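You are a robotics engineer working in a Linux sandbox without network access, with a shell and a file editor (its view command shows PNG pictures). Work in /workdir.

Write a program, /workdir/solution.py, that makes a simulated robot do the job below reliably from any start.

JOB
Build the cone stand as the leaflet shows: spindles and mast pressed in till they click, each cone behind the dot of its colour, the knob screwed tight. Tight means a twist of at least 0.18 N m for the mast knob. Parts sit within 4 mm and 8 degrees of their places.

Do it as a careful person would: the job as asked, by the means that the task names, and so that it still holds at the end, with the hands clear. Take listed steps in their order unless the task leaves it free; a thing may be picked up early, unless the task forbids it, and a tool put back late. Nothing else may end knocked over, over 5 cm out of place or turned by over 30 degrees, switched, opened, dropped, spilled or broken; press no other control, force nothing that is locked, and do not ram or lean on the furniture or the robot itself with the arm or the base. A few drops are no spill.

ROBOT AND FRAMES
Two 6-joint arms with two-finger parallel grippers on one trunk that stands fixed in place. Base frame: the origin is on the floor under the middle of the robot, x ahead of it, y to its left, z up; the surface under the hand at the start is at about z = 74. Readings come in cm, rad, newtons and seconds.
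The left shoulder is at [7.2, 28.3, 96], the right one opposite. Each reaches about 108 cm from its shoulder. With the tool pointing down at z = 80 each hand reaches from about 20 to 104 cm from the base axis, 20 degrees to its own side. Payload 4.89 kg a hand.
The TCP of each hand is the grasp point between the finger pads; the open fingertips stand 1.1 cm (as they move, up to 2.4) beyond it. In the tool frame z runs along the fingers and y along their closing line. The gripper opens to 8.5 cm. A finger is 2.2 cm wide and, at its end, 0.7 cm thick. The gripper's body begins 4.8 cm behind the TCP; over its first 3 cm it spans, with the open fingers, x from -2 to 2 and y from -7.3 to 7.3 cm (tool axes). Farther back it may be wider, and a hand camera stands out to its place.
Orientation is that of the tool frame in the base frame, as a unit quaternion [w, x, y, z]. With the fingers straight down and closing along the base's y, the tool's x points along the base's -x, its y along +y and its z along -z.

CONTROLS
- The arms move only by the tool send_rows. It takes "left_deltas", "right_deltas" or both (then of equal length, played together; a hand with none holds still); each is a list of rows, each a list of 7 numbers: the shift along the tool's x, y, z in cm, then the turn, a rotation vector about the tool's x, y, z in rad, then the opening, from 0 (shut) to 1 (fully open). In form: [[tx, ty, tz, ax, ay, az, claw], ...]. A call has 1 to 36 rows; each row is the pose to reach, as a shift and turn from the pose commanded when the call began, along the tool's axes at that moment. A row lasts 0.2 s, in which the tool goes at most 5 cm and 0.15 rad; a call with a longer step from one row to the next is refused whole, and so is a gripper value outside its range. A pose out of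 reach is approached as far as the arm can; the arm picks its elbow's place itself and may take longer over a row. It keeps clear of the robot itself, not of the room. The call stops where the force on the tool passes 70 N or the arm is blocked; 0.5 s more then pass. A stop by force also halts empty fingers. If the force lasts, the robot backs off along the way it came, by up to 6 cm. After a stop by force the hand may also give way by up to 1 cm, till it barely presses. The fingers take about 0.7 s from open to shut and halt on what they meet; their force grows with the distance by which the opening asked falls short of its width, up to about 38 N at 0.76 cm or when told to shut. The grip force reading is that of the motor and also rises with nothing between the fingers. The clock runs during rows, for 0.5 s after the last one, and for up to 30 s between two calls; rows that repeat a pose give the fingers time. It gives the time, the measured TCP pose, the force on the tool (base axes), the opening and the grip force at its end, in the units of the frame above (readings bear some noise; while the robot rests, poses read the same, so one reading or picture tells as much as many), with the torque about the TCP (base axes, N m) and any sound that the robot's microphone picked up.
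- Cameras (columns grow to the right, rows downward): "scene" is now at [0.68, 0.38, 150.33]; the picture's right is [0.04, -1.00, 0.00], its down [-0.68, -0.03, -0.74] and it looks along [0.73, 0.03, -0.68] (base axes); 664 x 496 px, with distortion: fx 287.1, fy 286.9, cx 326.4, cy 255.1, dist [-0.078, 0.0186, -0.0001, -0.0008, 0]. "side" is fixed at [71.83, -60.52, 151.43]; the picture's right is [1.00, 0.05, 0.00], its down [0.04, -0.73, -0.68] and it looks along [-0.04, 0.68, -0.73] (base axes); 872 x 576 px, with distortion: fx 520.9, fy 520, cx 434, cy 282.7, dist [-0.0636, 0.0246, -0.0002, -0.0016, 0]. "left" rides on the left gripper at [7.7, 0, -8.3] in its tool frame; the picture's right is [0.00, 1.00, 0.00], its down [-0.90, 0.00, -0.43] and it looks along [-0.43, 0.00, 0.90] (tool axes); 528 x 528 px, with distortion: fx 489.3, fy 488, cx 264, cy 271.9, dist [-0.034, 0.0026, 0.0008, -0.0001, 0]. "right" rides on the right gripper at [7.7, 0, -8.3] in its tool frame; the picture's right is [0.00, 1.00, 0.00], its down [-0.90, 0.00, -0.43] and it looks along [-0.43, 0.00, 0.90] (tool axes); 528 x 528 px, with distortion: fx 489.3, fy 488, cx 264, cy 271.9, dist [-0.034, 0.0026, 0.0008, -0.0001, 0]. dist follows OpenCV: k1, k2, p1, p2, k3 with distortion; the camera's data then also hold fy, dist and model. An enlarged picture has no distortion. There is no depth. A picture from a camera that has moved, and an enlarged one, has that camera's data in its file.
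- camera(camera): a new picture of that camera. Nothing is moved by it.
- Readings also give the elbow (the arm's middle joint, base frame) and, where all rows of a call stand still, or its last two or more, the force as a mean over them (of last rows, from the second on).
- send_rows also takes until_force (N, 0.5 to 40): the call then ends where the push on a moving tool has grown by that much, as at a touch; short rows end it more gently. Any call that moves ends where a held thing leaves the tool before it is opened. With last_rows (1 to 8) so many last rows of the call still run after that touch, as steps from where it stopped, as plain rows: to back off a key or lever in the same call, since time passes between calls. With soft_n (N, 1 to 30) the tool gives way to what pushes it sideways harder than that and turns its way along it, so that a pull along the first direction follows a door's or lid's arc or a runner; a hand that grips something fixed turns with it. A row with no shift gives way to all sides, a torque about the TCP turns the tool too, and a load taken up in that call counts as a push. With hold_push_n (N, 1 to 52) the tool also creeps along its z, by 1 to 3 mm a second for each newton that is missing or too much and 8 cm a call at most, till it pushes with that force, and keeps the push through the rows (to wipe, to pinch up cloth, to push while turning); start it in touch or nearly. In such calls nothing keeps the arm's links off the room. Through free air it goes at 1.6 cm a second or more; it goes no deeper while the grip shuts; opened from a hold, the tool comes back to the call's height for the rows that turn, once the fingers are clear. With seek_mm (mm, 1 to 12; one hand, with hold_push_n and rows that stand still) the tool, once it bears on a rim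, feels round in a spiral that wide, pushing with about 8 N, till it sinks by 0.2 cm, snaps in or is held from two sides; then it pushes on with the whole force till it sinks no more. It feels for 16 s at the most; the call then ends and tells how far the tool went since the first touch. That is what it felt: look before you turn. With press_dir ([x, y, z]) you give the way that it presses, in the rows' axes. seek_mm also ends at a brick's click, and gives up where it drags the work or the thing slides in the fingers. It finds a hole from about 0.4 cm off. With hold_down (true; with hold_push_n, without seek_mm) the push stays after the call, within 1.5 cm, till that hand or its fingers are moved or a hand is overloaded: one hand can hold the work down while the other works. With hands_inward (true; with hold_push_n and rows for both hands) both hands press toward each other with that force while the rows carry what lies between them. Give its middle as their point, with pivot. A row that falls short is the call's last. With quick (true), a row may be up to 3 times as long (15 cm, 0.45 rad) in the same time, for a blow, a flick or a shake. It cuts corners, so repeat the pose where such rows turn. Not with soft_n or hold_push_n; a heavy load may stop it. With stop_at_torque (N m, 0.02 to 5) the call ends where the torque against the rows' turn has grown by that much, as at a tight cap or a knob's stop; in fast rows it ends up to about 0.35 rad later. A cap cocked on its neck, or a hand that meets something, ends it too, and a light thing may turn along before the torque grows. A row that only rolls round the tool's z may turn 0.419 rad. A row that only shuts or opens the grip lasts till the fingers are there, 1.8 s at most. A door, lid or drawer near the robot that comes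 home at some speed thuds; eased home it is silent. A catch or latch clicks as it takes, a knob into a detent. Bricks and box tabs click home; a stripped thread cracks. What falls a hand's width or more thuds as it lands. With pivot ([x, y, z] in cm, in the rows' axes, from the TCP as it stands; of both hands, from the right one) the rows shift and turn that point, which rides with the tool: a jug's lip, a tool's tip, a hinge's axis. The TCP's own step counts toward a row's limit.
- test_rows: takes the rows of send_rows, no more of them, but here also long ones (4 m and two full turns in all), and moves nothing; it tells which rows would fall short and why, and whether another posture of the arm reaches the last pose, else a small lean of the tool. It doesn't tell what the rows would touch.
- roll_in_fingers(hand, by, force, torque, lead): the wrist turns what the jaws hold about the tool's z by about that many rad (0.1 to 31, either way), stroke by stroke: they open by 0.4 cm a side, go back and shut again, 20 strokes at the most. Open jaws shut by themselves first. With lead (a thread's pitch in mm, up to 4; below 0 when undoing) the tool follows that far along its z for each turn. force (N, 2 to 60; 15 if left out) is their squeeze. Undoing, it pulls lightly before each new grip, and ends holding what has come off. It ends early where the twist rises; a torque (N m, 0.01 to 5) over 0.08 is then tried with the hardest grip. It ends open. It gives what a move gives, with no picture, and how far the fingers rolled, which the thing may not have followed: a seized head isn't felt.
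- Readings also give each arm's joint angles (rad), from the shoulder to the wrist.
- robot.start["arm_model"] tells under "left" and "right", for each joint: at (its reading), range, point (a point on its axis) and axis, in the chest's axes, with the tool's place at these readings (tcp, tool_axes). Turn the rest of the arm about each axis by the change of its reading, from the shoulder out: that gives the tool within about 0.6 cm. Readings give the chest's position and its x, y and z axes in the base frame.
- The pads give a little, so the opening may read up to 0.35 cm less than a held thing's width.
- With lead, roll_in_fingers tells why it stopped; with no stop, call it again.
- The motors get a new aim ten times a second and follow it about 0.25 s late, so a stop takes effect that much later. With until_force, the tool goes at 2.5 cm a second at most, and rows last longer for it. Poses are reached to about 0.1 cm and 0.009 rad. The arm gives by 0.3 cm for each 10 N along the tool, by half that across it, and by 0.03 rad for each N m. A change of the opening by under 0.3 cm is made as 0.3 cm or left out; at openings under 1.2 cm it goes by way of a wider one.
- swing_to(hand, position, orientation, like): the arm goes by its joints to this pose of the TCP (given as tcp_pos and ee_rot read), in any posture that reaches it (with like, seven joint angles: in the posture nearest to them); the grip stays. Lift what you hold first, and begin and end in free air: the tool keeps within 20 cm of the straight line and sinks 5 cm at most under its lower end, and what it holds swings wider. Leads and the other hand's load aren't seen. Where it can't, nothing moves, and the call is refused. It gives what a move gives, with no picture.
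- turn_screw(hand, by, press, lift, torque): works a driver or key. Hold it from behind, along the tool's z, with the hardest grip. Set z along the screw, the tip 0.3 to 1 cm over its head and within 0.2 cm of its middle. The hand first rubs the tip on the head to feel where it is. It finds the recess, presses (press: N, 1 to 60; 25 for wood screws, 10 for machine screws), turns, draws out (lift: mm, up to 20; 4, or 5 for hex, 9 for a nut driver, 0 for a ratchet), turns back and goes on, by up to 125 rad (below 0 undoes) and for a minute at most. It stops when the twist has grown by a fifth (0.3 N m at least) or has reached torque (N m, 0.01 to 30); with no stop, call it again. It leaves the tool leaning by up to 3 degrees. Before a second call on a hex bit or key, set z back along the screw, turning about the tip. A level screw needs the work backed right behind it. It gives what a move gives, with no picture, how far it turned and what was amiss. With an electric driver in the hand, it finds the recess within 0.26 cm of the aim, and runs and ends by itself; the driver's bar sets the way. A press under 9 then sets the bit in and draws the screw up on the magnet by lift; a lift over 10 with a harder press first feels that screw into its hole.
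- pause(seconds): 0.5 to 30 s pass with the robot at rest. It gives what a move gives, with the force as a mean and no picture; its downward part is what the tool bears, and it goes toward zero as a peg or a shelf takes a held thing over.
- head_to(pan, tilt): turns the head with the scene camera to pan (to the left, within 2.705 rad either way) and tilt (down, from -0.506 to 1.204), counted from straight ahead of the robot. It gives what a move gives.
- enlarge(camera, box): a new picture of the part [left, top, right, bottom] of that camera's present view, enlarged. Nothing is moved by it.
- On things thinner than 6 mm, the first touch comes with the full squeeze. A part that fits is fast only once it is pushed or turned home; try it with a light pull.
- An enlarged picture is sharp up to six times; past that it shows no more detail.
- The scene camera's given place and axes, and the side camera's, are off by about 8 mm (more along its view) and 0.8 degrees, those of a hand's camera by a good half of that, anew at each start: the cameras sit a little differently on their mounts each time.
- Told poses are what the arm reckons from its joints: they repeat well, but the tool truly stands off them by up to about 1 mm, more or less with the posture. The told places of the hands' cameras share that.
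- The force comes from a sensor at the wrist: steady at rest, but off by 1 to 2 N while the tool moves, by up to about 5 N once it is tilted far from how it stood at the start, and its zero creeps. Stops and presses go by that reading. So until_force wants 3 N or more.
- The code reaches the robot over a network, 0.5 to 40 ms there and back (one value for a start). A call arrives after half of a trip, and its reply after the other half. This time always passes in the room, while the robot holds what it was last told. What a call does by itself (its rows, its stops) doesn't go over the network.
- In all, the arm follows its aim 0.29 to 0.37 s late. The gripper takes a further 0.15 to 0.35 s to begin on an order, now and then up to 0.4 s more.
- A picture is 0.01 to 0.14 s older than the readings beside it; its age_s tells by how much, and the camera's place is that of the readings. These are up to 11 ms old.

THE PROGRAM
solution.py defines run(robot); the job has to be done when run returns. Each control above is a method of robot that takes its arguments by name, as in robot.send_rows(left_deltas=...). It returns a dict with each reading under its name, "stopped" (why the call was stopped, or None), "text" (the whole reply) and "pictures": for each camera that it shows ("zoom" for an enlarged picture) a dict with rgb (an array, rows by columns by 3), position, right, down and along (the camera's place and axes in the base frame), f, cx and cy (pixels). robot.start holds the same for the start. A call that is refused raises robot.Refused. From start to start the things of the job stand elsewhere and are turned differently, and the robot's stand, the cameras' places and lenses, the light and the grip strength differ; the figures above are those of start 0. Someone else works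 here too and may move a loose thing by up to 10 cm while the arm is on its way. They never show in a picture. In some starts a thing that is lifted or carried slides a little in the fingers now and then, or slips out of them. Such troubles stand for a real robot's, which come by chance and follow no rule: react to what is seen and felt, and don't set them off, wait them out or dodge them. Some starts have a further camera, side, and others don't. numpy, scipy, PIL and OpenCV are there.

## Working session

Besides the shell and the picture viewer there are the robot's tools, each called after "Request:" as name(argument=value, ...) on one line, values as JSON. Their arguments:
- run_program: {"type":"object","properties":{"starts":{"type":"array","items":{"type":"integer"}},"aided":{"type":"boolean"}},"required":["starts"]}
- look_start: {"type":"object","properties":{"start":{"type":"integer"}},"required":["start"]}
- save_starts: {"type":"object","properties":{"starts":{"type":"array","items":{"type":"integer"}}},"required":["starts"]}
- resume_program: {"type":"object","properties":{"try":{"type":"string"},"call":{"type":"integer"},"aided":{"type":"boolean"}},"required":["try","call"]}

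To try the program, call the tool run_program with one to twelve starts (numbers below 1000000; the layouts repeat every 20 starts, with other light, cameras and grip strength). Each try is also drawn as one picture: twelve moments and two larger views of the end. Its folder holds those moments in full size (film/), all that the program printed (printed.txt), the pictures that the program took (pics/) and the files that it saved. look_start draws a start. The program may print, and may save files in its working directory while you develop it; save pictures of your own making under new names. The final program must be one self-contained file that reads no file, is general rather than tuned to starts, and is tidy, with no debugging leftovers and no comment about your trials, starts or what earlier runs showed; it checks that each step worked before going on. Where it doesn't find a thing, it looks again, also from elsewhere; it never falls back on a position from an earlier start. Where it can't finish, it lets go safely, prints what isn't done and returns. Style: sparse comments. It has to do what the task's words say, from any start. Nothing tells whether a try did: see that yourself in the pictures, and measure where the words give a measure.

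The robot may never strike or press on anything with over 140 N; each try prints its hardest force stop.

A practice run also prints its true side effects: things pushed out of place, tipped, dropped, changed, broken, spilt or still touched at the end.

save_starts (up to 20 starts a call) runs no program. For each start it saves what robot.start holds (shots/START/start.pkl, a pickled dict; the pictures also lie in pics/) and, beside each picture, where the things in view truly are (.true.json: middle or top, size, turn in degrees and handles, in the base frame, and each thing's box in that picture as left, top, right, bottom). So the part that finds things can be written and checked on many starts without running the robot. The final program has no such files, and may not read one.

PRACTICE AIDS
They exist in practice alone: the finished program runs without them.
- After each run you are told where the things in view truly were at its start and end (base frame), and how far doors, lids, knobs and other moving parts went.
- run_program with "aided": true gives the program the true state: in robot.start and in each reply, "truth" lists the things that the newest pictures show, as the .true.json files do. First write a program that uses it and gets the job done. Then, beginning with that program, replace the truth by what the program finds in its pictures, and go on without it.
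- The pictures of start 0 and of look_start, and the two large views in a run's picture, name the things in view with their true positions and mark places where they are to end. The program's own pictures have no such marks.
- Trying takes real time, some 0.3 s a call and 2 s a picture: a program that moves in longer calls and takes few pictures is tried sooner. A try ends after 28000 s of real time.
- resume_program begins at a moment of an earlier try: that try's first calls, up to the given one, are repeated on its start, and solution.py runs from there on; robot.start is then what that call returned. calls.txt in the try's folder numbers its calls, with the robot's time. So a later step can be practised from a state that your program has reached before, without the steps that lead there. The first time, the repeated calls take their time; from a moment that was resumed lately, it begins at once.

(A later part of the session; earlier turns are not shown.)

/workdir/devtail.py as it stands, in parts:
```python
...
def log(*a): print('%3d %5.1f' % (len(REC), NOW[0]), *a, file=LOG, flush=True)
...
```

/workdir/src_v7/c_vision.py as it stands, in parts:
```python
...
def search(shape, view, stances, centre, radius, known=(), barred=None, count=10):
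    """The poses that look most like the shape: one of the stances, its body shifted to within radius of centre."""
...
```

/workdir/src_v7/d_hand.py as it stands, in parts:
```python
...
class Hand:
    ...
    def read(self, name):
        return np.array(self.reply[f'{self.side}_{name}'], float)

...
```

Request:
run_program(starts=[62,63,65,69,71,73], aided=true)

```text
start 62: the program ran to its end; ended at 792 s after 361 calls; force stops 0; side effects: none; picture: runs/032_start62/film.png
truly, at the start (base frame, cm): cone stand base middle [75.4, -8.7, 76.8], turned -77.0 degrees; felt pad middle [64.6, 11.7, 76.8], turned -87.0 degrees; cone holder middle [84.8, 22.6, 77.2], turned -82.0 degrees; felt pad middle [73.1, 12.2, 76.8], turned -87.0 degrees; cone holder middle [72.7, 20.1, 77.2], turned -87.0 degrees; felt pad middle [81.6, 12.6, 76.8], turned -87.0 degrees; cone holder middle [62.0, -1.3, 75.5], turned -158.0 degrees; embroidery cone middle [73.1, -28.8, 79.0], turned -90.0 degrees; embroidery cone middle [81.9, -28.7, 79.0], turned -90.0 degrees; embroidery cone middle [64.3, -28.8, 79.0], turned -90.0 degrees; thread guide middle [73.2, -44.5, 75.9], turned 0.0 degrees; spindle middle [63.9, 25.5, 78.6], turned -87.0 degrees; spindle middle [72.4, 25.9, 78.6], turned -87.0 degrees; spindle middle [80.9, 26.4, 78.6], turned -87.0 degrees; square mast middle [83.1, -36.0, 83.8], turned -90.0 degrees; mast knob middle [64.1, -38.1, 75.6], turned -90.0 degrees
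truly, at the end (base frame, cm): cone stand base middle [75.4, -8.7, 76.8], turned -77.0 degrees; felt pad middle [74.0, -9.0, 75.9], turned -73.0 degrees; cone holder middle [75.7, -16.4, 77.7], turned -124.0 degrees; felt pad middle [72.4, -1.7, 75.9], turned -106.0 degrees; cone holder middle [74.0, -8.9, 77.7], turned -104.0 degrees; felt pad middle [75.7, -16.3, 75.9], turned -150.0 degrees; cone holder middle [72.4, -1.7, 77.7], turned -176.0 degrees; embroidery cone middle [72.4, -1.7, 80.4], turned -32.0 degrees; embroidery cone middle [74.0, -9.0, 80.4], turned 14.0 degrees; embroidery cone middle [75.8, -16.5, 80.4], turned -109.0 degrees; thread guide middle [73.2, -44.5, 75.9], turned 0.0 degrees; spindle middle [74.1, -9.0, 78.5], turned -119.0 degrees; spindle middle [72.4, -1.7, 78.5], turned -104.0 degrees; spindle middle [75.7, -16.3, 78.5], turned -120.0 degrees; square mast middle [79.1, -7.8, 84.7], turned -167.0 degrees; mast knob middle [64.1, -38.1, 75.6], turned -90.0 degrees
491 check_hold the mast is no longer held
521 check_hold the mast is no longer held
626 check_hold the mast is no longer held

start 63: the program ran to its end; ended at 680 s after 335 calls; force stops 0; side effects: none; picture: runs/032_start63/film.png
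truly, at the start (base frame, cm): cone stand base middle [72.6, -4.9, 76.8], turned -82.0 degrees; felt pad middle [66.2, 17.4, 76.8], turned -91.0 degrees; cone holder middle [58.9, 17.5, 75.5], turned -139.0 degrees; felt pad middle [74.7, 17.3, 76.8], turned -91.0 degrees; cone holder middle [74.8, 25.3, 77.2], turned -91.0 degrees; felt pad middle [83.2, 17.2, 76.8], turned -91.0 degrees; cone holder middle [91.5, 23.9, 75.5], turned 63.0 degrees; embroidery cone middle [74.0, -23.2, 79.0], turned -90.0 degrees; embroidery cone middle [82.8, -23.2, 79.0], turned -90.0 degrees; embroidery cone middle [65.2, -23.2, 79.0], turned -90.0 degrees; thread guide middle [74.0, -38.9, 75.9], turned 0.0 degrees; spindle middle [66.3, 31.2, 78.6], turned -91.0 degrees; spindle middle [74.8, 31.1, 78.6], turned -91.0 degrees; spindle middle [83.3, 31.0, 78.6], turned -91.0 degrees; square mast middle [84.0, -30.5, 83.8], turned -90.0 degrees; mast knob middle [65.0, -32.5, 75.6], turned -90.0 degrees
truly, at the end (base frame, cm): cone stand base middle [72.6, -4.9, 76.8], turned -82.0 degrees; felt pad middle [70.3, 2.3, 75.9], turned -112.0 degrees; cone holder middle [70.3, 2.3, 77.7], turned 169.0 degrees; felt pad middle [71.3, -5.1, 75.9], turned -97.0 degrees; cone holder middle [71.3, -5.1, 77.7], turned -113.0 degrees; felt pad middle [72.3, -12.5, 75.9], turned -142.0 degrees; cone holder middle [72.3, -12.6, 77.7], turned 30.0 degrees; embroidery cone middle [70.2, 2.4, 80.4], turned -38.0 degrees; embroidery cone middle [71.3, -5.0, 80.4], turned 8.0 degrees; embroidery cone middle [72.3, -12.5, 80.4], turned -23.0 degrees; thread guide middle [74.0, -38.9, 75.9], turned 0.0 degrees; spindle middle [70.3, 2.4, 78.5], turned -113.0 degrees; spindle middle [71.2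, -5.1, 78.5], turned -112.0 degrees; spindle middle [72.2, -12.5, 78.5], turned -128.0 degrees; square mast middle [76.4, -4.4, 84.7], turned -82.0 degrees; mast knob middle [65.0, -32.5, 75.6], turned -90.0 degrees
489 check_hold the mast is no longer held
542 check_hold the mast is no longer held
600 check_hold the mast is no longer held

start 65: the program ran to its end; ended at 629 s after 338 calls; force stops 0; side effects: none; picture: runs/032_start65/film.png
truly, at the start (base frame, cm): cone stand base middle [77.4, -13.8, 76.8], turned -102.0 degrees; felt pad middle [69.5, 6.9, 76.8], turned -95.0 degrees; cone holder middle [88.8, -7.4, 75.5], turned -178.0 degrees; felt pad middle [78.0, 6.2, 76.8], turned -95.0 degrees; cone holder middle [78.7, 14.2, 77.2], turned -95.0 degrees; felt pad middle [86.5, 5.5, 76.8], turned -95.0 degrees; cone holder middle [97.0, 13.2, 75.5], turned 165.0 degrees; embroidery cone middle [80.2, -33.2, 79.0], turned -88.0 degrees; embroidery cone middle [89.0, -33.0, 79.0], turned -88.0 degrees; embroidery cone middle [71.4, -33.5, 79.0], turned -88.0 degrees; thread guide middle [80.6, -48.9, 75.9], turned 2.0 degrees; spindle middle [70.7, 20.7, 78.6], turned -95.0 degrees; spindle middle [79.2, 19.9, 78.6], turned -95.0 degrees; spindle middle [87.6, 19.2, 78.6], turned -95.0 degrees; square mast middle [90.4, -40.2, 83.8], turned -88.0 degrees; mast knob middle [71.5, -42.8, 75.6], turned -88.0 degrees
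truly, at the end (base frame, cm): cone stand base middle [77.4, -13.8, 76.8], turned -102.0 degrees; felt pad middle [76.1, -13.5, 75.9], turned -167.0 degrees; cone holder middle [77.5, -6.2, 77.7], turned -129.0 degrees; felt pad middle [77.6, -6.2, 75.9], turned -135.0 degrees; cone holder middle [76.1, -13.5, 77.7], turned 119.0 degrees; felt pad middle [74.5, -20.9, 75.9], turned -62.0 degrees; cone holder middle [74.5, -20.8, 77.7], turned 108.0 degrees; embroidery cone middle [77.6, -6.1, 80.4], turned -51.0 degrees; embroidery cone middle [76.1, -13.5, 80.4], turned -10.0 degrees; embroidery cone middle [74.6, -20.8, 80.4], turned -40.0 degrees; thread guide middle [80.7, -48.9, 75.9], turned 2.0 degrees; spindle middle [76.1, -13.5, 78.5], turned -122.0 degrees; spindle middle [77.6, -6.2, 78.5], turned -122.0 degrees; spindle middle [74.5, -20.9, 78.5], turned -158.0 degrees; square mast middle [81.1, -14.6, 84.7], turned -12.0 degrees; mast knob middle [71.5, -42.8, 75.6], turned -88.0 degrees
511 check_hold the mast is no longer held
544 check_hold the mast is no longer held
574 check_hold the mast is no longer held

start 69: the program ran to its end; ended at 766 s after 389 calls; force stops 0; side effects: none; picture: runs/032_start69/film.png
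truly, at the start (base frame, cm): cone stand base middle [70.3, 3.7, 76.8], turned -96.0 degrees; felt pad middle [60.5, 21.5, 76.8], turned -90.0 degrees; cone holder middle [61.6, 41.4, 75.5], turned 15.0 degrees; felt pad middle [69.0, 21.5, 76.8], turned -90.0 degrees; cone holder middle [69.0, 29.5, 77.2], turned -90.0 degrees; felt pad middle [77.5, 21.5, 76.8], turned -90.0 degrees; cone holder middle [50.7, 22.9, 75.5], turned -140.0 degrees; embroidery cone middle [67.1, -17.3, 79.0], turned -84.0 degrees; embroidery cone middle [75.8, -16.5, 79.0], turned -84.0 degrees; embroidery cone middle [58.3, -18.2, 79.0], turned -84.0 degrees; thread guide middle [68.6, -33.0, 75.9], turned 6.0 degrees; spindle middle [60.5, 35.3, 78.6], turned -90.0 degrees; spindle middle [69.0, 35.3, 78.6], turned -90.0 degrees; spindle middle [77.5, 35.3, 78.6], turned -90.0 degrees; square mast middle [77.7, -23.6, 83.8], turned -84.0 degrees; mast knob middle [59.0, -27.5, 75.6], turned -84.0 degrees
truly, at the end (base frame, cm): cone stand base middle [70.3, 3.7, 76.8], turned -96.0 degrees; felt pad middle [68.1, -3.6, 75.9], turned -171.0 degrees; cone holder middle [68.2, -3.6, 77.7], turned -140.0 degrees; felt pad middle [69.8, 11.3, 75.9], turned -156.0 degrees; cone holder middle [69.8, 11.3, 77.7], turned -156.0 degrees; felt pad middle [68.9, 3.8, 75.9], turned -126.0 degrees; cone holder middle [68.9, 3.8, 77.7], turned 64.0 degrees; embroidery cone middle [69.8, 11.3, 80.4], turned -76.0 degrees; embroidery cone middle [69.0, 3.8, 80.4], turned -1.0 degrees; embroidery cone middle [68.1, -3.6, 80.4], turned -46.0 degrees; thread guide middle [68.6, -33.0, 75.9], turned 6.0 degrees; spindle middle [68.1, -3.6, 78.5], turned -111.0 degrees; spindle middle [69.8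, 11.3, 78.5], turned -111.0 degrees; spindle middle [68.9, 3.8, 78.5], turned -111.0 degrees; square mast middle [74.1, 3.2, 84.7], turned -96.0 degrees; mast knob middle [59.0, -27.5, 75.6], turned -84.0 degrees
470 check_hold the mast is no longer held
538 check_hold the mast is no longer held
604 check_hold the mast is no longer held
664 track_base the base is not where it was
676 advance the mast cannot be put in as it is held

start 71: the program ran to its end; ended at 810 s after 407 calls; force stops 0; side effects: none; picture: runs/032_start71/film.png
truly, at the start (base frame, cm): cone stand base middle [75.8, 1.6, 76.8], turned -88.0 degrees; felt pad middle [72.5, 21.7, 76.8], turned -90.0 degrees; cone holder middle [64.4, 28.8, 75.3], turned -91.0 degrees; felt pad middle [81.0, 21.7, 76.8], turned -90.0 degrees; cone holder middle [81.0, 29.7, 77.2], turned -90.0 degrees; felt pad middle [89.5, 21.8, 76.8], turned -90.0 degrees; cone holder middle [79.1, 41.7, 75.5], turned -75.0 degrees; embroidery cone middle [77.8, -17.7, 79.0], turned -92.0 degrees; embroidery cone middle [86.6, -18.1, 79.0], turned -92.0 degrees; embroidery cone middle [69.0, -17.3, 79.0], turned -92.0 degrees; thread guide middle [77.1, -33.4, 75.9], turned -2.0 degrees; spindle middle [72.5, 35.5, 78.6], turned -90.0 degrees; spindle middle [81.0, 35.5, 78.6], turned -90.0 degrees; spindle middle [89.5, 35.6, 78.6], turned -90.0 degrees; square mast middle [87.5, -25.4, 83.8], turned -92.0 degrees; mast knob middle [68.4, -26.6, 75.6], turned -92.0 degrees
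truly, at the end (base frame, cm): cone stand base middle [75.8, 1.6, 76.8], turned -88.0 degrees; felt pad middle [74.2, 9.0, 75.9], turned -148.0 degrees; cone holder middle [74.4, 1.6, 77.7], turned 172.0 degrees; felt pad middle [74.4, 1.7, 75.9], turned -120.0 degrees; cone holder middle [74.2, 9.1, 77.7], turned -148.0 degrees; felt pad middle [74.7, -6.0, 75.9], turned -164.0 degrees; cone holder middle [74.6, -6.0, 77.7], turned 135.0 degrees; embroidery cone middle [74.2, 9.1, 80.4], turned -61.0 degrees; embroidery cone middle [74.2, 1.7, 80.4], turned -9.0 degrees; embroidery cone middle [74.7, -6.1, 80.4], turned -47.0 degrees; thread guide middle [77.1, -33.4, 75.9], turned -2.0 degrees; spindle middle [74.2, 9.1, 78.5], turned -102.0 degrees; spindle middle [74.4, 1.6, 78.5], turned -118.0 degrees; spindle middle [74.6, -5.9, 78.5], turned -118.0 degrees; square mast middle [79.6, 1.7, 84.7], turned 2.0 degrees; mast knob middle [68.4, -26.6, 75.6], turned -92.0 degrees
509 check_hold the mast is no longer held
578 check_hold the mast is no longer held
664 check_hold the mast is no longer held

start 73: the program ran to its end; ended at 968 s after 483 calls; force stops 0; side effects: none; picture: runs/032_start73/film.png
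truly, at the start (base frame, cm): cone stand base middle [69.8, 7.2, 76.8], turned -93.0 degrees; felt pad middle [63.1, 25.1, 76.8], turned -89.0 degrees; cone holder middle [59.4, 43.0, 75.5], turned 68.0 degrees; felt pad middle [71.6, 25.3, 76.8], turned -89.0 degrees; cone holder middle [71.4, 33.3, 77.2], turned -89.0 degrees; felt pad middle [80.1, 25.5, 76.8], turned -89.0 degrees; cone holder middle [83.3, 46.9, 75.5], turned -100.0 degrees; embroidery cone middle [69.3, -11.4, 79.0], turned -87.0 degrees; embroidery cone middle [78.1, -11.0, 79.0], turned -87.0 degrees; embroidery cone middle [60.5, -11.8, 79.0], turned -87.0 degrees; thread guide middle [70.1, -27.1, 75.9], turned 3.0 degrees; spindle middle [62.8, 38.9, 78.6], turned -89.0 degrees; spindle middle [71.3, 39.1, 78.6], turned -89.0 degrees; spindle middle [79.8, 39.3, 78.6], turned -89.0 degrees; square mast middle [79.7, -18.2, 83.8], turned -87.0 degrees; mast knob middle [60.8, -21.1, 75.6], turned -87.0 degrees
truly, at the end (base frame, cm): cone stand base middle [69.8, 7.2, 76.8], turned -93.0 degrees; felt pad middle [68.4, 7.3, 75.9], turned -122.0 degrees; cone holder middle [68.3, 7.2, 77.7], turned 45.0 degrees; felt pad middle [68.8, 14.8, 75.9], turned -151.0 degrees; cone holder middle [68.9, 14.7, 77.7], turned -101.0 degrees; felt pad middle [68.0, -0.2, 75.9], turned -167.0 degrees; cone holder middle [68.0, -0.2, 77.7], turned 123.0 degrees; embroidery cone middle [68.9, 14.8, 80.4], turned -61.0 degrees; embroidery cone middle [68.3, 7.2, 80.4], turned -1.0 degrees; embroidery cone middle [68.0, -0.2, 80.4], turned -45.0 degrees; thread guide middle [70.1, -27.1, 75.9], turned 3.0 degrees; spindle middle [68.4, 7.2, 78.5], turned -89.0 degrees; spindle middle [68.8, 14.7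, 78.5], turned -122.0 degrees; spindle middle [68.0, -0.3, 78.5], turned -121.0 degrees; square mast middle [73.6, 6.9, 84.7], turned 176.0 degrees; mast knob middle [60.8, -21.1, 75.6], turned -87.0 degrees
226 finish the spindle does not sit in its place
466 advance the left hand was stopped: stopped in row 7 (left hand): the held thing left the tool; the commanded pose is now the measured one
467 check_hold the cone holder is no longer held
552 examine the cone holder is not where it was
734 check_hold the mast is no longer held
766 check_hold the mast is no longer held
815 check_hold the mast is no longer held
883 track_base the base is not where it was
898 track_base the base is not where it was
```

```bash
cd /workdir; cp -r src src_v8; ./chk runs/032_* 2>&1 | tail -20; grep -c 'leant on\|something outside' runs/032_*/log.txt; ./lg 032_start69 '.' 200 | awk '$2>=600'; echo; ./lg 032_start73 '.' 200 | awk '($2>=195 && $2<=290) || ($2>=455 && $2<=620) || $2>810'
```

```text
323 603.6 !! check_hold Trouble the mast is no longer held
340 664.1 !! track_base BaseMoved the base is not where it was
346 675.8 !! advance Trouble the mast cannot be put in as it is held
13
== runs/032_start71: 407 810.5 real 1587 cpu 93 rss 384
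279 509.4 !! check_hold Trouble the mast is no longer held
315 578.0 !! check_hold Trouble the mast is no longer held
351 664.1 !! check_hold Trouble the mast is no longer held
13
== runs/032_start73: 483 968.2 real 2031 cpu 123 rss 380
108 225.7 !! finish Trouble the spindle does not sit in its place
233 466.2 !! advance Trouble the left hand was stopped: stopped in row 7 (left hand): the held thing left the tool; the commanded pose is now the meas
235 467.4 !! check_hold Trouble the cone holder is no longer held
280 552.4 !! examine Trouble the cone holder is not where it was
383 734.5 !! check_hold Trouble the mast is no longer held
402 765.7 !! check_hold Trouble the mast is no longer held
422 814.7 !! check_hold Trouble the mast is no longer held
455 883.0 !! track_base BaseMoved the base is not where it was
463 898.4 !! track_base BaseMoved the base is not where it was
13
runs/032_start62/log.txt:0
runs/032_start63/log.txt:0
runs/032_start65/log.txt:0
runs/032_start69/log.txt:0
runs/032_start71/log.txt:0
runs/032_start73/log.txt:0
321 602.4 DROP mast [49.62 -3.63 94.86] ax[0.91 0.39 0.14] yaw79
323 603.6 !! check_hold Trouble the mast is no longer held
325 606.9 recover ok
329 612.8 find ('mast', ['[47.53 -1.52 74.53] ax[0.94 0.32 0.06] yaw19 ERR[ 0.08 -0.11 -0.19] tilt86 yaw19.0'])
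329 612.8 hunt ok
329 612.8 ways_to_take ('mast', 264, np.float64(2.6))
329 612.8 plan mast right z11.0 tilt1.26 w1.4/3.1 [58.26 2.13 76.6 ] ax[-0.24 -0.08 -0.97] yaw-161
331 645.6 examine mast [47.47 -1.33 74.54] ax[0.95 0.32 0.06] yaw19 m[0.62 0.62] w[0.26 0.3 ] tint1.00 ERR[ 0.03 0.04 -0.19] tilt86 yaw19.0
333 649.9 examine mast [47.53 -1.32 74.49] ax[0.95 0.32 0.06] yaw19 m[0.77 0.8 ] w[0.2 0.34] tint1.00 ERR[ 0.09 0.05 -0.23] tilt86 yaw19.0
336 655.5 take hold [10.39 0. 4.85] ax[-0.95 0. -0.31] yaw180 w1.40
340 664.1 check_hold hold [10.54 0.03 4.38] ax[-0.96 0 -0.27] yaw180 0.80/0.79 n16 first0.56 best0.80 ERR[0 0.16 0.05] tilt0 yaw84.0
340 664.1 !! track_base BaseMoved the base is not where it was
346 675.8 find_base (True, '[70.23 3.8 74.05] ax[ 0. 0 1.] yaw-97')
346 675.8 refind_base ok
346 675.8 !! advance Trouble the mast cannot be put in as it is held
348 679.1 check_hold hold [10.54 0.02 4.61] ax[-0.96 0 -0.27] yaw-180 0.69/0.67 n16 first0.58 best0.75 ERR[ 0.09 0.07 -0.3 ] tilt72 yaw35.0
351 684.0 check_hold hold [10.4 0.03 5.04] ax[-0.95 0 -0.31] yaw180 0.88/0.80 n16 first0.37 best0.84 ERR[ 0.05 0.02 -0.44] tilt88 yaw34.0
355 690.6 set_down ok
357 693.4 recover ok
357 693.4 ways_to_take ('mast', 384, np.float64(2.1))
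357 693.4 plan mast left z11.0 tilt0.94 w1.4/3.1 [50.42 4.4 76.15] ax[-0.51 -0.29 -0.81] yaw30
362 706.8 examine mast [39.76 -1.68 74.42] ax[ 0.87 0.5 -0.02] yaw30 m[0.77 0.92] w[0.75 0.92] tint1.00 ERR[-0.4 -0.17 -0.44] tilt90 yaw-150.0
365 712.8 examine mast [40.13 -1.45 74.72] ax[ 0.87 0.49 -0.01] yaw30 m[0.57 0.6 ] w[0.31 0.57] tint1.00 ERR[0 0.02 -0.04] tilt90 yaw-150.0
368 717.6 take hold [-8.44 0 8.54] ax[ 0.81 0. -0.59] yaw180 w1.40
373 730.4 check_hold hold [-8.48 0.07 8.52] ax[ 0.81 0 -0.59] yaw-180 0.56/0.50 n16 first0.53 best0.54 ERR[ 0.04 -0.04 0.03] tilt0 yaw-97.0
373 730.4 track_base [70.18 3.67 73.94] ax[0 0 1.] yaw-96 m[0.58] w[0.54]
377 739.6 insert True try0 left0.03 ['snap']
387 761.3 push_home ok
388 761.3 track_base [70.31 3.68 74.02] ax[0 0. 1.] yaw-96 m[0.62] w[0.55]
388 761.3 sits True m[0.69] w[0.67] off[-0.01 0.01 -0.07]
388 761.3 finish ==== DONE mast
389 765.9 real 1526 cpu 110 rss 374

 92 198.3 check_hold hold [ 1.28 -0.04 8.18] ax[-0.19 0.01 -0.98] yaw-180 0.36/0.28 n16 first0.26 best0.33 ERR[ 0.2 -0.01 -0.88] tilt6 yaw-91.0
 92 198.3 track_base [69.83 7.13 74.03] ax[0. 0. 1.] yaw-93 m[0.78] w[0.72]
 97 208.7 insert True try2 left0.24 []
107 225.7 push_home ok
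108 225.7 track_base [69.83 7.13 74.02] ax[0. 0. 1.] yaw-93 m[0.65] w[0.59]
108 225.7 sits False m[0.14] w[0.06] off[0.06 0.09 0.14]
108 225.7 !! finish Trouble the spindle does not sit in its place
110 228.7 recover ok
115 235.1 find ('spindle', ['[79.77 39.35 74.43] ax[ 0. 0 1.] yaw0 ERR[-0.03 0.05 -0.07] tilt0 yaw-89.0', 'None'])
115 235.1 find ('spindle', ['[79.77 39.35 74.43] ax[ 0. 0 1.] yaw0 ERR[-0.03 0.05 -0.07] tilt0 yaw-89.0', '[68.24 7.3 75.88] ax[ 0.65 -0.05 0.76] yaw-4 ERR[ 0.31 0 0.18] tilt41 yaw-91.0'])
115 235.1 hunt ok
115 235.1 ways_to_take ('spindle', 162, np.float64(2.0))
115 235.1 plan spindle left z6.7 tilt0.63 w1.2/2.9 [72.74 6.95 82.35] ax[-0.09 0.01 -1. ] yaw176
117 267.6 examine spindle [67.97 7.31 75.61] ax[ 0.65 -0.05 0.76] yaw-3 m[0.49 0.51] w[0.29 0.34] tint1.00 ERR[ 0.04 0.01 -0.09] tilt41 yaw-91.0
120 271.7 examine spindle [67.95 7.29 75.69] ax[ 0.65 -0.05 0.75] yaw-3 m[0.49 0.5 ] w[0.3 0.29] tint1.00 ERR[ 0.03 0. -0.01] tilt41 yaw-91.0
122 276.1 take hold [ 3.97 0 6.87] ax[-0.59 0. -0.81] yaw180 w1.19
126 281.9 check_hold hold [ 3.98 -0.05 6.84] ax[-0.59 0. -0.81] yaw-180 0.58/0.55 n16 first0.56 best0.57 ERR[-0.01 -0.04 0.08] tilt0 yaw-89.0
126 281.9 track_base [69.78 7.13 74.03] ax[0. 0. 1.] yaw-93 m[0.74] w[0.68]
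228 456.2 examine cone holder [71.44 33.25 75.73] ax[0. 0. 1.] yaw-0 m[0.74 0.74] w[0.7 0.71] tint0.49 ERR[ 0.04 -0.05 0.08] tilt0 yaw-89.0
231 462.6 take hold [0.05 0. 3.05] ax[0 0. -1.] yaw180 w2.92
233 466.2 !! advance Trouble the left hand was stopped: stopped in row 7 (left hand): the held thing left the tool; the commanded pose is now the measured one
235 467.4 !! check_hold Trouble the cone holder is no longer held
237 470.7 recover ok
242 476.9 find ('cone holder', ['[56.38 2.51 75.33] ax[ 0.5 0.86 -0.1 ] yaw-120 ERR[ 0.05 -0.15 -0.12] tilt95 yaw-19.0', '[83.27 46.97 74.02] ax[ 0. 0 1.] yaw-0 ERR[-0.04 0.07 0.07] tilt0 yaw-100.0', 
242 476.9 hunt ok
242 476.9 ways_to_take ('cone holder', 105, np.float64(1.5))
242 476.9 plan cone holder left z1.5 tilt1.10 w3.0/4.7 [57.53 4.51 76.48] ax[-0.27 -0.47 -0.84] yaw60
245 487.0 examine cone holder [56.3 2.71 75.53] ax[ 0.51 0.86 -0.1 ] yaw59 m[0.33 0.57] w[0.26 0.5 ] tint1.00 ERR[-0.02 0.04 0.08] tilt95 yaw-19.0
248 492.3 examine cone holder [56.31 2.69 75.51] ax[ 0.51 0.86 -0.1 ] yaw59 m[0.24 0.55] w[0.21 0.5 ] tint1.00 ERR[-0.01 0.02 0.06] tilt95 yaw-19.0
250 497.0 take hold [-1.33 0 2.28] ax[ 0.89 0. -0.45] yaw180 w2.79
254 504.8 check_hold hold [-1.32 -0.02 2.27] ax[ 0.89 0. -0.45] yaw180 0.84/0.75 n16 first0.80 best0.80 ERR[ 0.02 -0.09 -0.04] tilt1 yaw-69.0
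258 512.5 set_down ok
258 512.5 move_aside True
258 512.5 ways_to_take ('cone holder', 28, np.float64(0.7))
258 512.5 plan cone holder left z1.5 tilt0.00 w3.0/4.7 [47.99 6.97 76.99] ax[ 0. 0. -1.] yaw150
261 518.5 examine cone holder [48.04 7.01 74.18] ax[0 0 1.] yaw-30 m[0.59 0.6 ] w[0.52 0.55] tint0.82 ERR[0.03 0.01 0.23] tilt0 yaw-69.0
263 522.4 examine cone holder [48.08 6.99 74.06] ax[0 0 1.] yaw-30 m[0.59 0.59] w[0.51 0.51] tint0.81 ERR[ 0.07 -0.01 0.11] tilt0 yaw-69.0
266 528.8 take hold [-0.02 0. 3.05] ax[0 0. -1.] yaw180 w2.89
269 533.1 check_hold hold [-0.03 -0.03 3.06] ax[0 0. -1.] yaw-180 0.75/0.69 n16 first0.72 best0.72 ERR[ 0.02 -0.06 0.07] tilt1 yaw-101.0
269 533.1 track_base [69.82 7.12 73.98] ax[ 0. 0 1.] yaw-93 m[0.72] w[0.69]
272 541.3 insert True try0 left-0.01 []
275 544.0 track_base [69.85 7.1 73.97] ax[ 0. 0 1.] yaw-93 m[0.59] w[0.55]
275 544.0 sits True m[0.57] w[0.4] off[0.02 0.05 0.19]
275 544.0 finish ==== DONE cone holder
275 544.0 ways_to_take ('cone holder', 18, np.float64(6.7))
275 544.0 plan cone holder left z1.5 tilt0.00 w3.0/4.7 [59.32 42.97 77.05] ax[ 0. 0 -1.] yaw120
278 548.5 examine cone holder [59.33 43.06 74.31] ax[0. 0. 1.] yaw-60 m[0.58 0.59] w[0.52 0.52] tint0.88 ERR[-0.08 0.06 0.36] tilt0 yaw68.0
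280 552.4 !! examine Trouble the cone holder is not where it was
282 555.6 recover ok
287 562.4 find ('cone holder', ['[83.27 46.97 74.02] ax[ 0. 0 1.] yaw-0 ERR[-0.04 0.07 0.07] tilt0 yaw-100.0', '[67.74 48.37 74.02] ax[0. 0. 1.] yaw-0 ERR[0.04 0.07 0.07] tilt0 yaw77.0'])
287 562.4 hunt ok
287 562.4 ways_to_take ('cone holder', 14, np.float64(0.7))
287 562.4 plan cone holder left z1.5 tilt0.00 w3.0/4.7 [67.74 48.37 77.05] ax[0 0 -1.] yaw-165
289 565.8 examine cone holder [67.75 48.31 74.02] ax[ 0. 0 1.] yaw15 m[0.62 0.59] w[0.55 0.58] tint0.85 ERR[0.05 0.01 0.07] tilt0 yaw77.0
291 569.8 examine cone holder [67.74 48.33 74.04] ax[ 0. 0 1.] yaw15 m[0.63 0.63] w[0.58 0.58] tint0.85 ERR[0.04 0.03 0.09] tilt0 yaw77.0
294 575.3 take hold [ 0.05 0 3.01] ax[ 0. 0. -1.] yaw180 w2.79
297 580.7 check_hold hold [ 0.04 -0.03 3.01] ax[ 0. 0. -1.] yaw180 0.63/0.54 n16 first0.58 best0.58 ERR[ 0.11 0.03 0 ] tilt0 yaw44.0
297 580.7 track_base [69.83 7.14 74.01] ax[0. 0. 1.] yaw-93 m[0.7] w[0.68]
300 588.8 insert True try0 left0.03 []
303 591.5 track_base [69.84 7.14 74.05] ax[0. 0. 1.] yaw-93 m[0.61] w[0.57]
303 591.5 sits True m[0.49] w[0.35] off[-0.11 0 0.11]
303 591.5 finish ==== DONE cone holder
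303 591.5 ways_to_take ('cone holder', 14, np.float64(1.0))
303 591.5 plan cone holder left z1.5 tilt0.00 w3.0/4.7 [83.27 46.97 77.05] ax[0 0. -1.] yaw-105
306 596.8 examine cone holder [83.38 46.9 74.14] ax[ 0. 0 1.] yaw75 m[0.59 0.59] w[0.51 0.51] tint0.90 ERR[ 0.08 0 0.19] tilt0 yaw-100.0
308 600.7 examine cone holder [83.37 46.92 74.08] ax[0. 0. 1.] yaw75 m[0.54 0.54] w[0.47 0.47] tint0.92 ERR[0.07 0.02 0.13] tilt0 yaw-100.0
310 605.4 take hold [-0.02 0 3.01] ax[0 0. -1.] yaw180 w2.89
313 612.0 check_hold hold [-0.02 -0.03 3.06] ax[0 0. -1.] yaw-180 0.78/0.75 n16 first0.77 best0.77 ERR[ 0.05 -0.07 0.05] tilt0 yaw123.0
313 612.0 track_base [69.77 7.13 73.92] ax[0. 0. 1.] yaw-93 m[0.58] w[0.52]
420 813.5 DROP mast [68.95 9. 89.24] ax[ 0.79 -0.17 0.58] yaw-80
422 814.7 !! check_hold Trouble the mast is no longer held
424 818.3 recover ok
428 823.9 find ('mast', ['[73.25 12.68 76.61] ax[ 0.81 -0.57 -0.13] yaw-35 ERR[ 0.09 0.11 -0.18] tilt98 yaw-3.0'])
428 823.9 hunt ok
428 823.9 ways_to_take ('mast', 98, np.float64(3.9))
428 823.9 plan mast left z11.0 tilt1.57 w1.4/3.1 [82.32 6.29 76.56] ax[-0.11 0.08 -0.99] yaw145
430 838.4 examine mast [73.22 12.64 76.7 ] ax[ 0.81 -0.57 -0.13] yaw145 m[0.61 0.64] w[0.26 0.27] tint1.00 ERR[ 0.05 0.06 -0.1 ] tilt98 yaw-3.0
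432 842.4 examine mast [73.24 12.61 76.71] ax[ 0.81 -0.57 -0.13] yaw145 m[0.64 0.69] w[0.27 0.31] tint1.00 ERR[ 0.06 0.03 -0.08] tilt98 yaw-3.0
434 847.3 take hold [11.03 0 1.41] ax[-1. 0. 0.] yaw0 w1.39
438 853.9 check_hold hold [10.85 -0.07 3.34] ax[-0.98 0. -0.17] yaw180 0.55/0.53 n16 first0.34 best0.54 ERR[ 0.08 -0.13 -0.36] tilt90 yaw9.0
442 860.2 set_down ok
442 860.2 move_aside True
442 860.2 ways_to_take ('mast', 372, np.float64(1.9))
442 860.2 plan mast left z8.5 tilt0.79 w1.4/3.1 [48.4 6.81 76.53] ax[-0.61 0.35 -0.71] yaw150
445 864.2 examine mast [40.1 11.3 75.14] ax[ 0.88 -0.48 0. ] yaw-29 m[0.81 0.92] w[0.8 0.9] tint1.00 ERR[ 0.24 -0.15 0.45] tilt90 yaw-36.0
448 870.0 examine mast [39.95 11.36 74.74] ax[ 0.88 -0.48 0. ] yaw-29 m[0.76 0.75] w[0.7 0.69] tint1.00 ERR[ 0.08 -0.09 0.06] tilt90 yaw-36.0
451 875.2 take hold [5.39 0. 8.04] ax[-0.7 0. -0.71] yaw180 w1.39
455 883.0 check_hold hold [ 5.1 -0.04 7.75] ax[-0.7 0. -0.71] yaw-180 0.71/0.60 n16 first0.47 best0.66 ERR[-0.05 -0.05 0.47] tilt0 yaw177.0
455 883.0 !! track_base BaseMoved the base is not where it was
460 891.1 find_base (False, '[69.71 7.18 74.05] ax[0 0 1.] yaw-93')
460 891.1 find_base (True, '[69.75 7.07 74.11] ax[0. 0. 1.] yaw-93')
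460 891.1 refind_base ok
463 898.4 check_hold hold [ 4.69 -0.03 7.33] ax[-0.7 0 -0.71] yaw-180 0.81/0.62 n16 first0.33 best0.71 ERR[-0.09 0.01 1.08] tilt0 yaw177.0
463 898.4 !! track_base BaseMoved the base is not where it was
472 945.6 insert True try1 left0.55 ['snap']
481 963.8 push_home ok
482 963.8 track_base [69.8 7.1 74.03] ax[0 0 1.] yaw-93 m[0.56] w[0.52]
482 963.8 sits True m[0.69] w[0.57] off[ 0.04 0.03 -0.12]
482 963.8 finish ==== DONE mast
483 968.2 real 2031 cpu 123 rss 380
```

```bash
cd /workdir && awk '$1>=56 && $1<=98' runs/032_start73/log.txt | sed -E 's/ +/ /g; s/-0\. /0 /g' | cut -c1-230; cat mk.py; cat chk
```

```text
 56 111.4 mv l 1 [0. 0. 0. 0. 0. 0. 0.34] -> [68.96 14.68 82.36] F [-0.8 -0.2 1.2] Tz 0.0 w 2.89
 57 112.8 mv l 4 [-0.06 0 -5.65 0 0. 0 0.34] -> [68.89 14.69 87.32] F [-0.4 -0.1 1.8] Tz 0.0 w 2.89
 58 114.1 mv l 3 [-0.08 0.01 -0.69 0 0. 0 0.34] -> [68.99 14.71 88.01] F [-0.8 0. 1. ] Tz -0.01 w 2.89
 59 114.1 cam left 19
 59 114.1 track_base [69.88 7.12 73.97] ax[0 0 1.] yaw-93 m[0.69] w[0.63] (0.0s)
 59 114.1 sits True m[0.62] w[0.54] off[ 0.08 -0.02 -0.04] (0.1s)
 59 114.1 finish ==== DONE spindle (0.1s)
 59 114.1 ways_to_take ('spindle', 18, np.float64(0.6)) (0.2s)
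 59 114.1 plan spindle left z6.7 tilt0.00 w1.2/2.9 [62.76 38.91 82.58] ax[ 0. 0 -1.] yaw-165
 60 117.0 mv l 10 [13.36 21.1 -2.22 0 0.01 -0.57 0.34] -> [62.8 38.86 90.08] F [-0.4 -0.1 1. ] Tz 0.0 w 2.89
 61 117.0 cam left 20
 61 117.0 examine spindle [62.92 38.89 74.39] ax[0. 0. 1.] yaw15 m[0.68 0.65] w[0.57 0.59] tint0.44 ERR[ 0.12 -0.01 -0.11] tilt0 yaw-89.0 (0.0s)
 62 119.7 mv l 4 [-0.01 -0.01 4.28 0. 0. 0. 0.34] until_force=7 -> [62.8 38.84 85.84] F [ 0.5 -0.6 1.4] Tz 0.02 w 2.89
 63 119.7 cam left 21
 63 119.7 examine spindle [62.96 38.9 74.31] ax[ 0. 0 1.] yaw15 m[0.69 0.65] w[0.54 0.6 ] tint0.44 ERR[ 0.16 -0.01 -0.19] tilt0 yaw-89.0 (0.0s)
 64 121.0 mv l 3 [-0.17 0.01 0. 0. 0. 0. 0.34] -> [62.99 38.95 85.84] F [ 0.2 -1.2 0.7] Tz 0.01 w 2.89
 65 124.0 mv l 8 [-0.01 -0.01 3.41 0. 0. 0. 0.34] until_force=5 -> [63. 38.94 82.4 ] F [-0.6 -0.4 1.4] Tz 0.02 w 2.89
 66 125.5 mv l 1 [0. 0. 0. 0. 0. 0. 0.] -> [63. 38.94 82.41] F [-0.8 -0.5 1.8] Tz 0.02 w 1.16
 66 125.5 take hold [ 0.03 0 8.1 ] ax[ 0. 0. -1.] yaw180 w1.16 (0.2s)
 67 127.3 mv l 6 [ 0.02 0.03 -11.21 0. 0 0. 0. ] -> [62.94 38.9 93.66] F [-0.3 -0.1 1. ] Tz -0.01 w 1.16
 68 130.4 mv l 12 [ 2.78 -32.09 -0.02 0. 0 0.57 0. ] -> [68.51 7.21 93.66] F [0. 0.3 1. ] Tz 0.01 w 1.16
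 69 132.1 mv l 5 [0 -0.06 8. 0. 0. 0 0. ] -> [68.5 7.17 85.62] F [ 0. -0.7 1.8] Tz 0.01 w 1.16
 70 132.1 cam left 22
 70 132.1 check_hold hold [-0.03 -0.04 8.07] ax[ 0. 0. -1.] yaw180 0.39/0.33 n16 first0.36 best0.39 ERR[ 0.28 -0.09 -0.15] tilt1 yaw-122.0 (0.1s)
 70 132.1 track_base [69.84 7.12 74.02] ax[0. 0. 1.] yaw-93 m[0.82] w[0.8] (0.0s)
 71 133.5 mv l 3 [ 0.05 0.04 1.13 -0.01 0. 0 0. ] -> [68.44 7.21 84.51] F [-0.3 0.5 2.2] Tz 0.01 w 1.16
 72 136.2 mv l 11 [-0.01 0 1.42 0. 0. 0. 0. ] until_force=5 -> [68.45 7.18 83.51] F [-0.6 0. 2. ] Tz 0.01 w 1.16 stopped in row 11 (left hand): the force on the tool changed by as much as was asked; the commanded pose now lies on 
 73 153.4 mv l 2 [0. 0. 0. 0. 0. 0. 0.] hold_push_n=8 seek_mm=5 -> [69.04 7.04 83.24] F [ 0.3 0.1 10.7] Tz 0.0 w 1.19 the left tool went since the first touch: [0.58, -0.13, -0.28]
 74 154.6 mv l 6 [0 0 0.95 0. 0. 0. 0. ] until_force=5 -> [69.03 7.01 83.23] F [ 0.3 -0.3 1.9] Tz 0.01 w 1.16 stopped in row 3 (left hand): the force on the tool changed by as much as was asked; the commanded pose now lies on the 
 75 171.9 mv l 2 [0. 0. 0. 0. 0. 0. 0.] hold_push_n=8 seek_mm=9 -> [69.47 7.35 82.89] F [-2.9 -5.3 9.1] Tz 0.1 w 1.19 the left tool went since the first touch: [0.49, 0.31, -0.35]
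 76 173.3 mv l 6 [-0.01 0.01 0.6 0. 0. 0. 0. ] until_force=5 -> [69.47 7.31 82.88] F [-1.1 -5. 1.9] Tz 0.07 w 1.19 stopped in row 4 (left hand): the force on the tool changed by as much as was asked; the commanded pose now lies on
 77 175.6 mv l 8 [0. 0. 0. 0. 0. 0. 0.] hold_push_n=16 -> [69.58 7.29 82.84] F [ 0. -5.7 15.8] Tz 0.1 w 1.19
 78 177.2 mv l 5 [0. 0. 0. 0. 0. 0. 0.] hold_push_n=3.5 -> [69.51 7.53 84.21] F [-0.5 -0.5 0.9] Tz -0.01 w 1.16
 78 177.2 is_fast False (0.0s)
 78 177.2 insert False try0 left1.72 [] (0.1s)
 79 178.9 mv l 5 [ 0.04 0.01 -9.38 0. 0 0 0. ] -> [69.55 7.51 93.59] F [-0.6 -0.3 1.1] Tz 0.0 w 1.16
 80 180.1 mv l 3 [ 0.97 -0.59 0. 0 0. 0.03 0. ] -> [68.47 7.17 93.6 ] F [-0.2 0.1 0.9] Tz -0.01 w 1.16
 81 181.8 mv l 5 [-0.01 0.02 7.92 0 0. 0 0. ] -> [68.39 7.25 85.68] F [0.5 0.3 1.6] Tz 0.03 w 1.16
 82 181.8 cam left 23
 82 181.8 check_hold hold [ 1.24 -0.06 7.94] ax[-0.19 0.01 -0.98] yaw-180 0.40/0.30 n16 first0.09 best0.35 ERR[-0.28 0.18 -0.03] tilt1 yaw-122.0 (0.1s)
 82 181.8 track_base [69.84 7.13 74.04] ax[0. 0. 1.] yaw-93 m[0.81] w[0.76] (0.0s)
 83 183.5 mv l 4 [ 0.21 -0.03 1.2 -0.01 -0.19 0 0. ] -> [68.21 7.34 84.49] F [-0.1 -0.9 1. ] Tz 0.06 w 1.16
 84 186.3 mv l 11 [ 0.26 -0.01 1.39 0. 0. 0. 0. ] until_force=5 -> [68.22 7.32 83.04] F [-0.5 -1.3 1.5] Tz 0.07 w 1.16
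 85 187.6 mv l 6 [ 0.14 -0.01 0.75 0. 0. 0. 0. ] until_force=5 -> [68.22 7.32 83.01] F [-0.1 -1.3 1.8] Tz 0.06 w 1.16 stopped in row 4 (left hand): the force on the tool changed by as much as was asked; the commanded pose now lies
 86 189.8 mv l 8 [0. 0. 0. 0. 0. 0. 0.] hold_push_n=15 -> [68.29 7.29 82.99] F [-1.4 -0.5 14.8] Tz 0.05 w 1.16
 87 192.1 mv l 8 [0. 0. 0. 0. 0. 0. 0.] hold_push_n=21 -> [68.33 7.3 82.98] F [-0.4 -1.3 20.6] Tz 0.06 w 1.16
 88 193.8 mv l 5 [0. 0. 0. 0. 0. 0. 0.] hold_push_n=3.5 -> [68.21 7.33 84.14] F [-0.1 -0.4 0.7] Tz 0.03 w 1.16
 88 193.8 is_fast False (0.0s)
 88 193.8 insert False try1 left1.66 [] (0.0s)
 89 195.4 mv l 5 [-1.75 0.09 -9.25 0. 0. 0 0. ] -> [68.18 7.34 93.59] F [-0.4 -0.2 0.1] Tz 0.01 w 1.16
 90 196.7 mv l 3 [-0.01 -0.05 0.04 0. 0 0. 0. ] -> [68.19 7.24 93.56] F [-0.4 -0.2 0.2] Tz 0.01 w 1.16
 91 198.3 mv l 5 [ 1.49 -0.03 7.74 0. 0 0. 0. ] -> [68.23 7.33 85.6 ] F [-0.5 -0.9 1.3] Tz 0.05 w 1.16
 92 198.3 cam left 24
 92 198.3 check_hold hold [ 1.28 -0.04 8.18] ax[-0.19 0.01 -0.98] yaw-180 0.36/0.28 n16 first0.26 best0.33 ERR[ 0.2 -0.01 -0.88] tilt6 yaw-91.0 (0.1s)
 92 198.3 track_base [69.83 7.13 74.03] ax[0. 0. 1.] yaw-93 m[0.78] w[0.72] (0.0s)
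 93 199.8 mv l 3 [ 0.2 -0.1 0.87 0. 0. 0. 0. ] -> [68.17 7.19 84.77] F [ 0. -0.2 1.3] Tz 0.05 w 1.16
 94 202.6 mv l 11 [ 0.27 -0.01 1.43 0. 0. 0. 0. ] until_force=5 -> [68.15 7.21 83.33] F [-0.5 -1.1 1.4] Tz 0.06 w 1.16
 95 204.2 mv l 6 [ 0.15 -0.01 0.8 0. 0. 0. 0. ] until_force=5 -> [68.12 7.2 83.02] F [-1. -0.7 1.1] Tz 0.04 w 1.16 stopped in row 5 (left hand): the force on the tool changed by as much as was asked; the commanded pose now lies on
 96 206.4 mv l 8 [0. 0. 0. 0. 0. 0. 0.] hold_push_n=15 -> [68.24 7.15 82.99] F [-1.9 0.4 16.1] Tz 0.04 w 1.16
 97 208.7 mv l 8 [0. 0. 0. 0. 0. 0. 0.] hold_push_n=21 -> [68.31 7.16 82.95] F [ 0.1 -0.9 19.8] Tz 0.04 w 1.16
 97 208.7 insert True try2 left0.24 [] (0.0s)
 98 210.6 mv l 1 [0. 0. 0. 0. 0. 0. 0.34] -> [68.31 7.17 82.95] F [-1. -0.4 0.7] Tz 0.04 w 2.89
import glob,sys
s=''.join(open(f).read() for f in sorted(glob.glob('/workdir/src/*.py')))
if 'final' not in sys.argv:
    s+=open('/workdir/devtail.py').read()
    for a in sys.argv[1:]:
        if a.startswith('only='): s+='\n_st=B.fill\nB.fill=lambda s,p: _st(s,p) if p[0][0] in (%s,) else None\n'%a[5:]
        if a.startswith('add='): s+=open('/workdir/'+a[4:]).read()
open('/workdir/solution.py','w').write(s); compile(s,'solution.py','exec'); print(s.count('\n'),'lines')
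#!/bin/bash
for d in "$@"; do echo "== $d: $(tail -1 $d/log.txt)"; grep -h '!!\|leant on' $d/log.txt | cut -c1-150; grep -c DONE $d/log.txt; grep -h tighten $d/log.txt | tail -2; done
```

```bash
cd /workdir && cat > t_ss.py <<'EOF'
import re,glob,numpy as np
np.set_printoptions(precision=2,suppress=True,linewidth=200)
rows={}
for f in sorted(glob.glob('runs/0[23]*/log.txt')):
    if int(f[5:8])<24: continue
    L=open(f).read().split('\n'); kind=None; first=True; seeks=0
    for l in L:
        m=re.search(r' plan (.*?) (left|right) z(\S+) tilt(\S+)',l)
        if m: kind=m[1]; tilt=float(m[4]); first=True; seeks=0; rec=None
        if 'DROP' in l: kind=None
        m=re.search(r'check_hold hold \[(.*?)\].* (\d\.\d\d)/(\d\.\d\d) n.*ERR\[(.*?)\]',l)
        if m and kind and first: rec=(f[5:-8],l.split()[0],tilt,float(m[2]),float(m[3]),np.array(m[4].split(),float),np.array(m[1].split(),float)); first=False
        if 'seek_mm' in l: seeks+=1
        m=re.search(r'insert (True|False) try0 left(\S+) (\[.*\])',l)
        if m and kind and rec: rows.setdefault('cone' if kind.endswith(' cone') else kind,[]).append(rec+(m[1],seeks,m[3]))
for k,R in rows.items():
    R=[r for r in R if r[2]<.5]
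    e=np.array([np.hypot(*r[5][:2]) for r in R]); print(k,len(R),'err med %.2f p90 %.2f max %.2f'%(np.median(e),np.percentile(e,90),e.max()),'seeks',sum(r[8]>0 for r in R),'fails',sum(r[7]=='False' for r in R))
    for r in R:
        if r[8] or r[7]=='False' or (k=='spindle' and (np.hypot(*r[5][:2])>.17 or r[3]<.42)): print('    ',*r)
EOF
python3 t_ss.py
```

```text
spindle 105 err med 0.08 p90 0.16 max 0.41 seeks 6 fails 5
     024_start1 70 0.0 0.39 0.36 [ 0.17  0.01 -0.14] [0.01 0.   8.06] True 0 ['snap']
     024_start15 88 0.0 0.39 0.35 [-0.13  0.07  0.04] [-0.09  0.04  8.1 ] True 0 ['snap']
     024_start17 70 0.0 0.33 0.29 [ 0.16 -0.08 -0.05] [ 0.08 -0.02  8.09] False 2 []
     024_start19 51 0.0 0.4 0.29 [ 0.08  0.1  -0.02] [0.03 0.11 8.17] True 0 ['snap']
     024_start19 69 0.0 0.36 0.32 [0.06 0.08 0.05] [0.06 0.11 8.17] True 0 ['snap']
     024_start19 89 0.0 0.42 0.37 [-0.27  0.26 -0.07] [0.88 0.06 8.16] True 1 ['snap']
     025_start50 70 0.0 0.37 0.3 [-0.08 -0.13 -0.08] [ 0.   -0.1   8.07] True 0 ['snap']
     025_start51 70 0.0 0.46 0.36 [ 0.21  0.   -0.07] [-0.09  0.06  8.1 ] True 0 ['snap']
     025_start51 90 0.0 0.37 0.32 [ 0.15 -0.03 -0.03] [-0.03  0.02  8.04] True 0 ['snap']
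     025_start53 55 0.0 0.35 0.3 [ 0.01  0.09 -0.01] [-0.04  0.03  8.16] True 0 ['snap']
     025_start53 75 0.0 0.33 0.29 [-0.09  0.04  0.03] [-0.03  0.02  8.23] True 0 ['snap']
     025_start53 94 0.0 0.34 0.3 [-0.03  0.06 -0.04] [-0.07  0.05  8.1 ] True 0 ['snap']
     025_start56 51 0.0 0.49 0.44 [-0.41  0.01 -0.02] [ 0.81 -0.11  8.15] True 1 ['snap']
     025_start56 71 0.0 0.41 0.39 [-0.08 -0.1   0.01] [-0.02 -0.01  8.12] True 0 ['snap']
     025_start58 69 0.0 0.39 0.33 [-0.01  0.03  0.03] [-0.03  0.02  8.18] True 0 ['snap']
     026_start44 89 0.0 0.36 0.3 [-0.1   0.04 -0.01] [-0.06 -0.02  8.17] True 0 ['snap']
     026_start49 84 0.0 0.38 0.34 [-0.08  0.08 -0.07] [-0.03  0.03  8.09] True 0 ['snap']
     026_start50 71 0.0 0.41 0.36 [-0.06 -0.05 -0.12] [ 0.03 -0.09  8.15] True 0 ['snap']
     026_start56 52 0.0 0.49 0.46 [-0.39 -0.02  0.12] [ 0.65 -0.12  8.23] True 2 ['snap']
     026_start56 93 0.0 0.39 0.33 [-0.16 -0.11  0.18] [ 0.   -0.02  8.07] True 1 []
     027_start78 71 0.0 0.36 0.3 [-0.06  0.02  0.01] [-0.05 -0.04  8.18] True 0 ['snap']
     028_start73 51 0.0 0.48 0.36 [ 0.15 -0.06  0.01] [ 0.01 -0.03  8.14] False 0 []
     028_start73 127 0.0 0.56 0.52 [ 0.17 -0.05 -0.09] [ 0.04 -0.04  8.06] True 0 ['snap']
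     031_start65 68 0.0 0.4 0.32 [0.05 0.1  0.1 ] [-0.02  0.05  8.14] True 0 ['snap']
     031_start65 150 0.15 0.41 0.31 [0.03 0.1  0.25] [1.   0.06 8.07] True 0 ['snap']
     031_start71 155 0.0 0.36 0.31 [0.01 0.01 0.04] [-0.02  0.06  8.15] True 0 ['snap']
     031_start73 51 0.0 0.49 0.36 [ 0.09 -0.06 -0.03] [ 0.11 -0.03  8.12] False 0 []
     032_start63 88 0.0 0.38 0.28 [ 0.1  -0.01  0.11] [0.   0.06 8.15] True 0 ['snap']
     032_start65 72 0.0 0.36 0.34 [ 0.05 -0.02  0.16] [-0.06  0.03  8.22] True 0 ['snap']
     032_start71 89 0.0 0.35 0.27 [ 0.07 -0.02  0.08] [-0.05  0.07  8.16] True 0 ['snap']
     032_start73 70 0.0 0.39 0.33 [ 0.28 -0.09 -0.15] [-0.03 -0.04  8.07] False 2 []
     032_start73 152 0.0 0.49 0.44 [ 0.06 -0.03 -0.06] [ 0.01 -0.03  8.08] False 0 []
felt pad 114 err med 0.08 p90 0.15 max 0.29 seeks 0 fails 0
cone holder 113 err med 0.07 p90 0.14 max 0.19 seeks 2 fails 0
     027_start68 554 0.0 0.77 0.73 [0.03 0.1  0.12] [ 0.01 -0.01  3.  ] True 2 []
     027_start68 614 0.0 0.83 0.75 [-0.02  0.15  0.01] [0.02 0.03 2.95] True 2 []
cone 112 err med 0.09 p90 0.15 max 0.30 seeks 1 fails 0
     027_start68 757 0.0 0.55 0.47 [0.03 0.08 0.06] [0.07 0.03 7.77] True 2 []
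mast 21 err med 0.08 p90 0.11 max 0.31 seeks 0 fails 0
thread guide 36 err med 0.08 p90 0.14 max 0.25 seeks 0 fails 0
knob 25 err med 0.06 p90 0.12 max 0.14 seeks 0 fails 2
     028_start63 852 0.0 0.4 0.34 [-0.    0.02  0.13] [-0.01 -0.05  2.88] False 0 []
     028_start73 1028 0.0 0.26 0.23 [-0.03  0.09 -0.  ] [-0.02 -0.03  2.76] False 0 []
```

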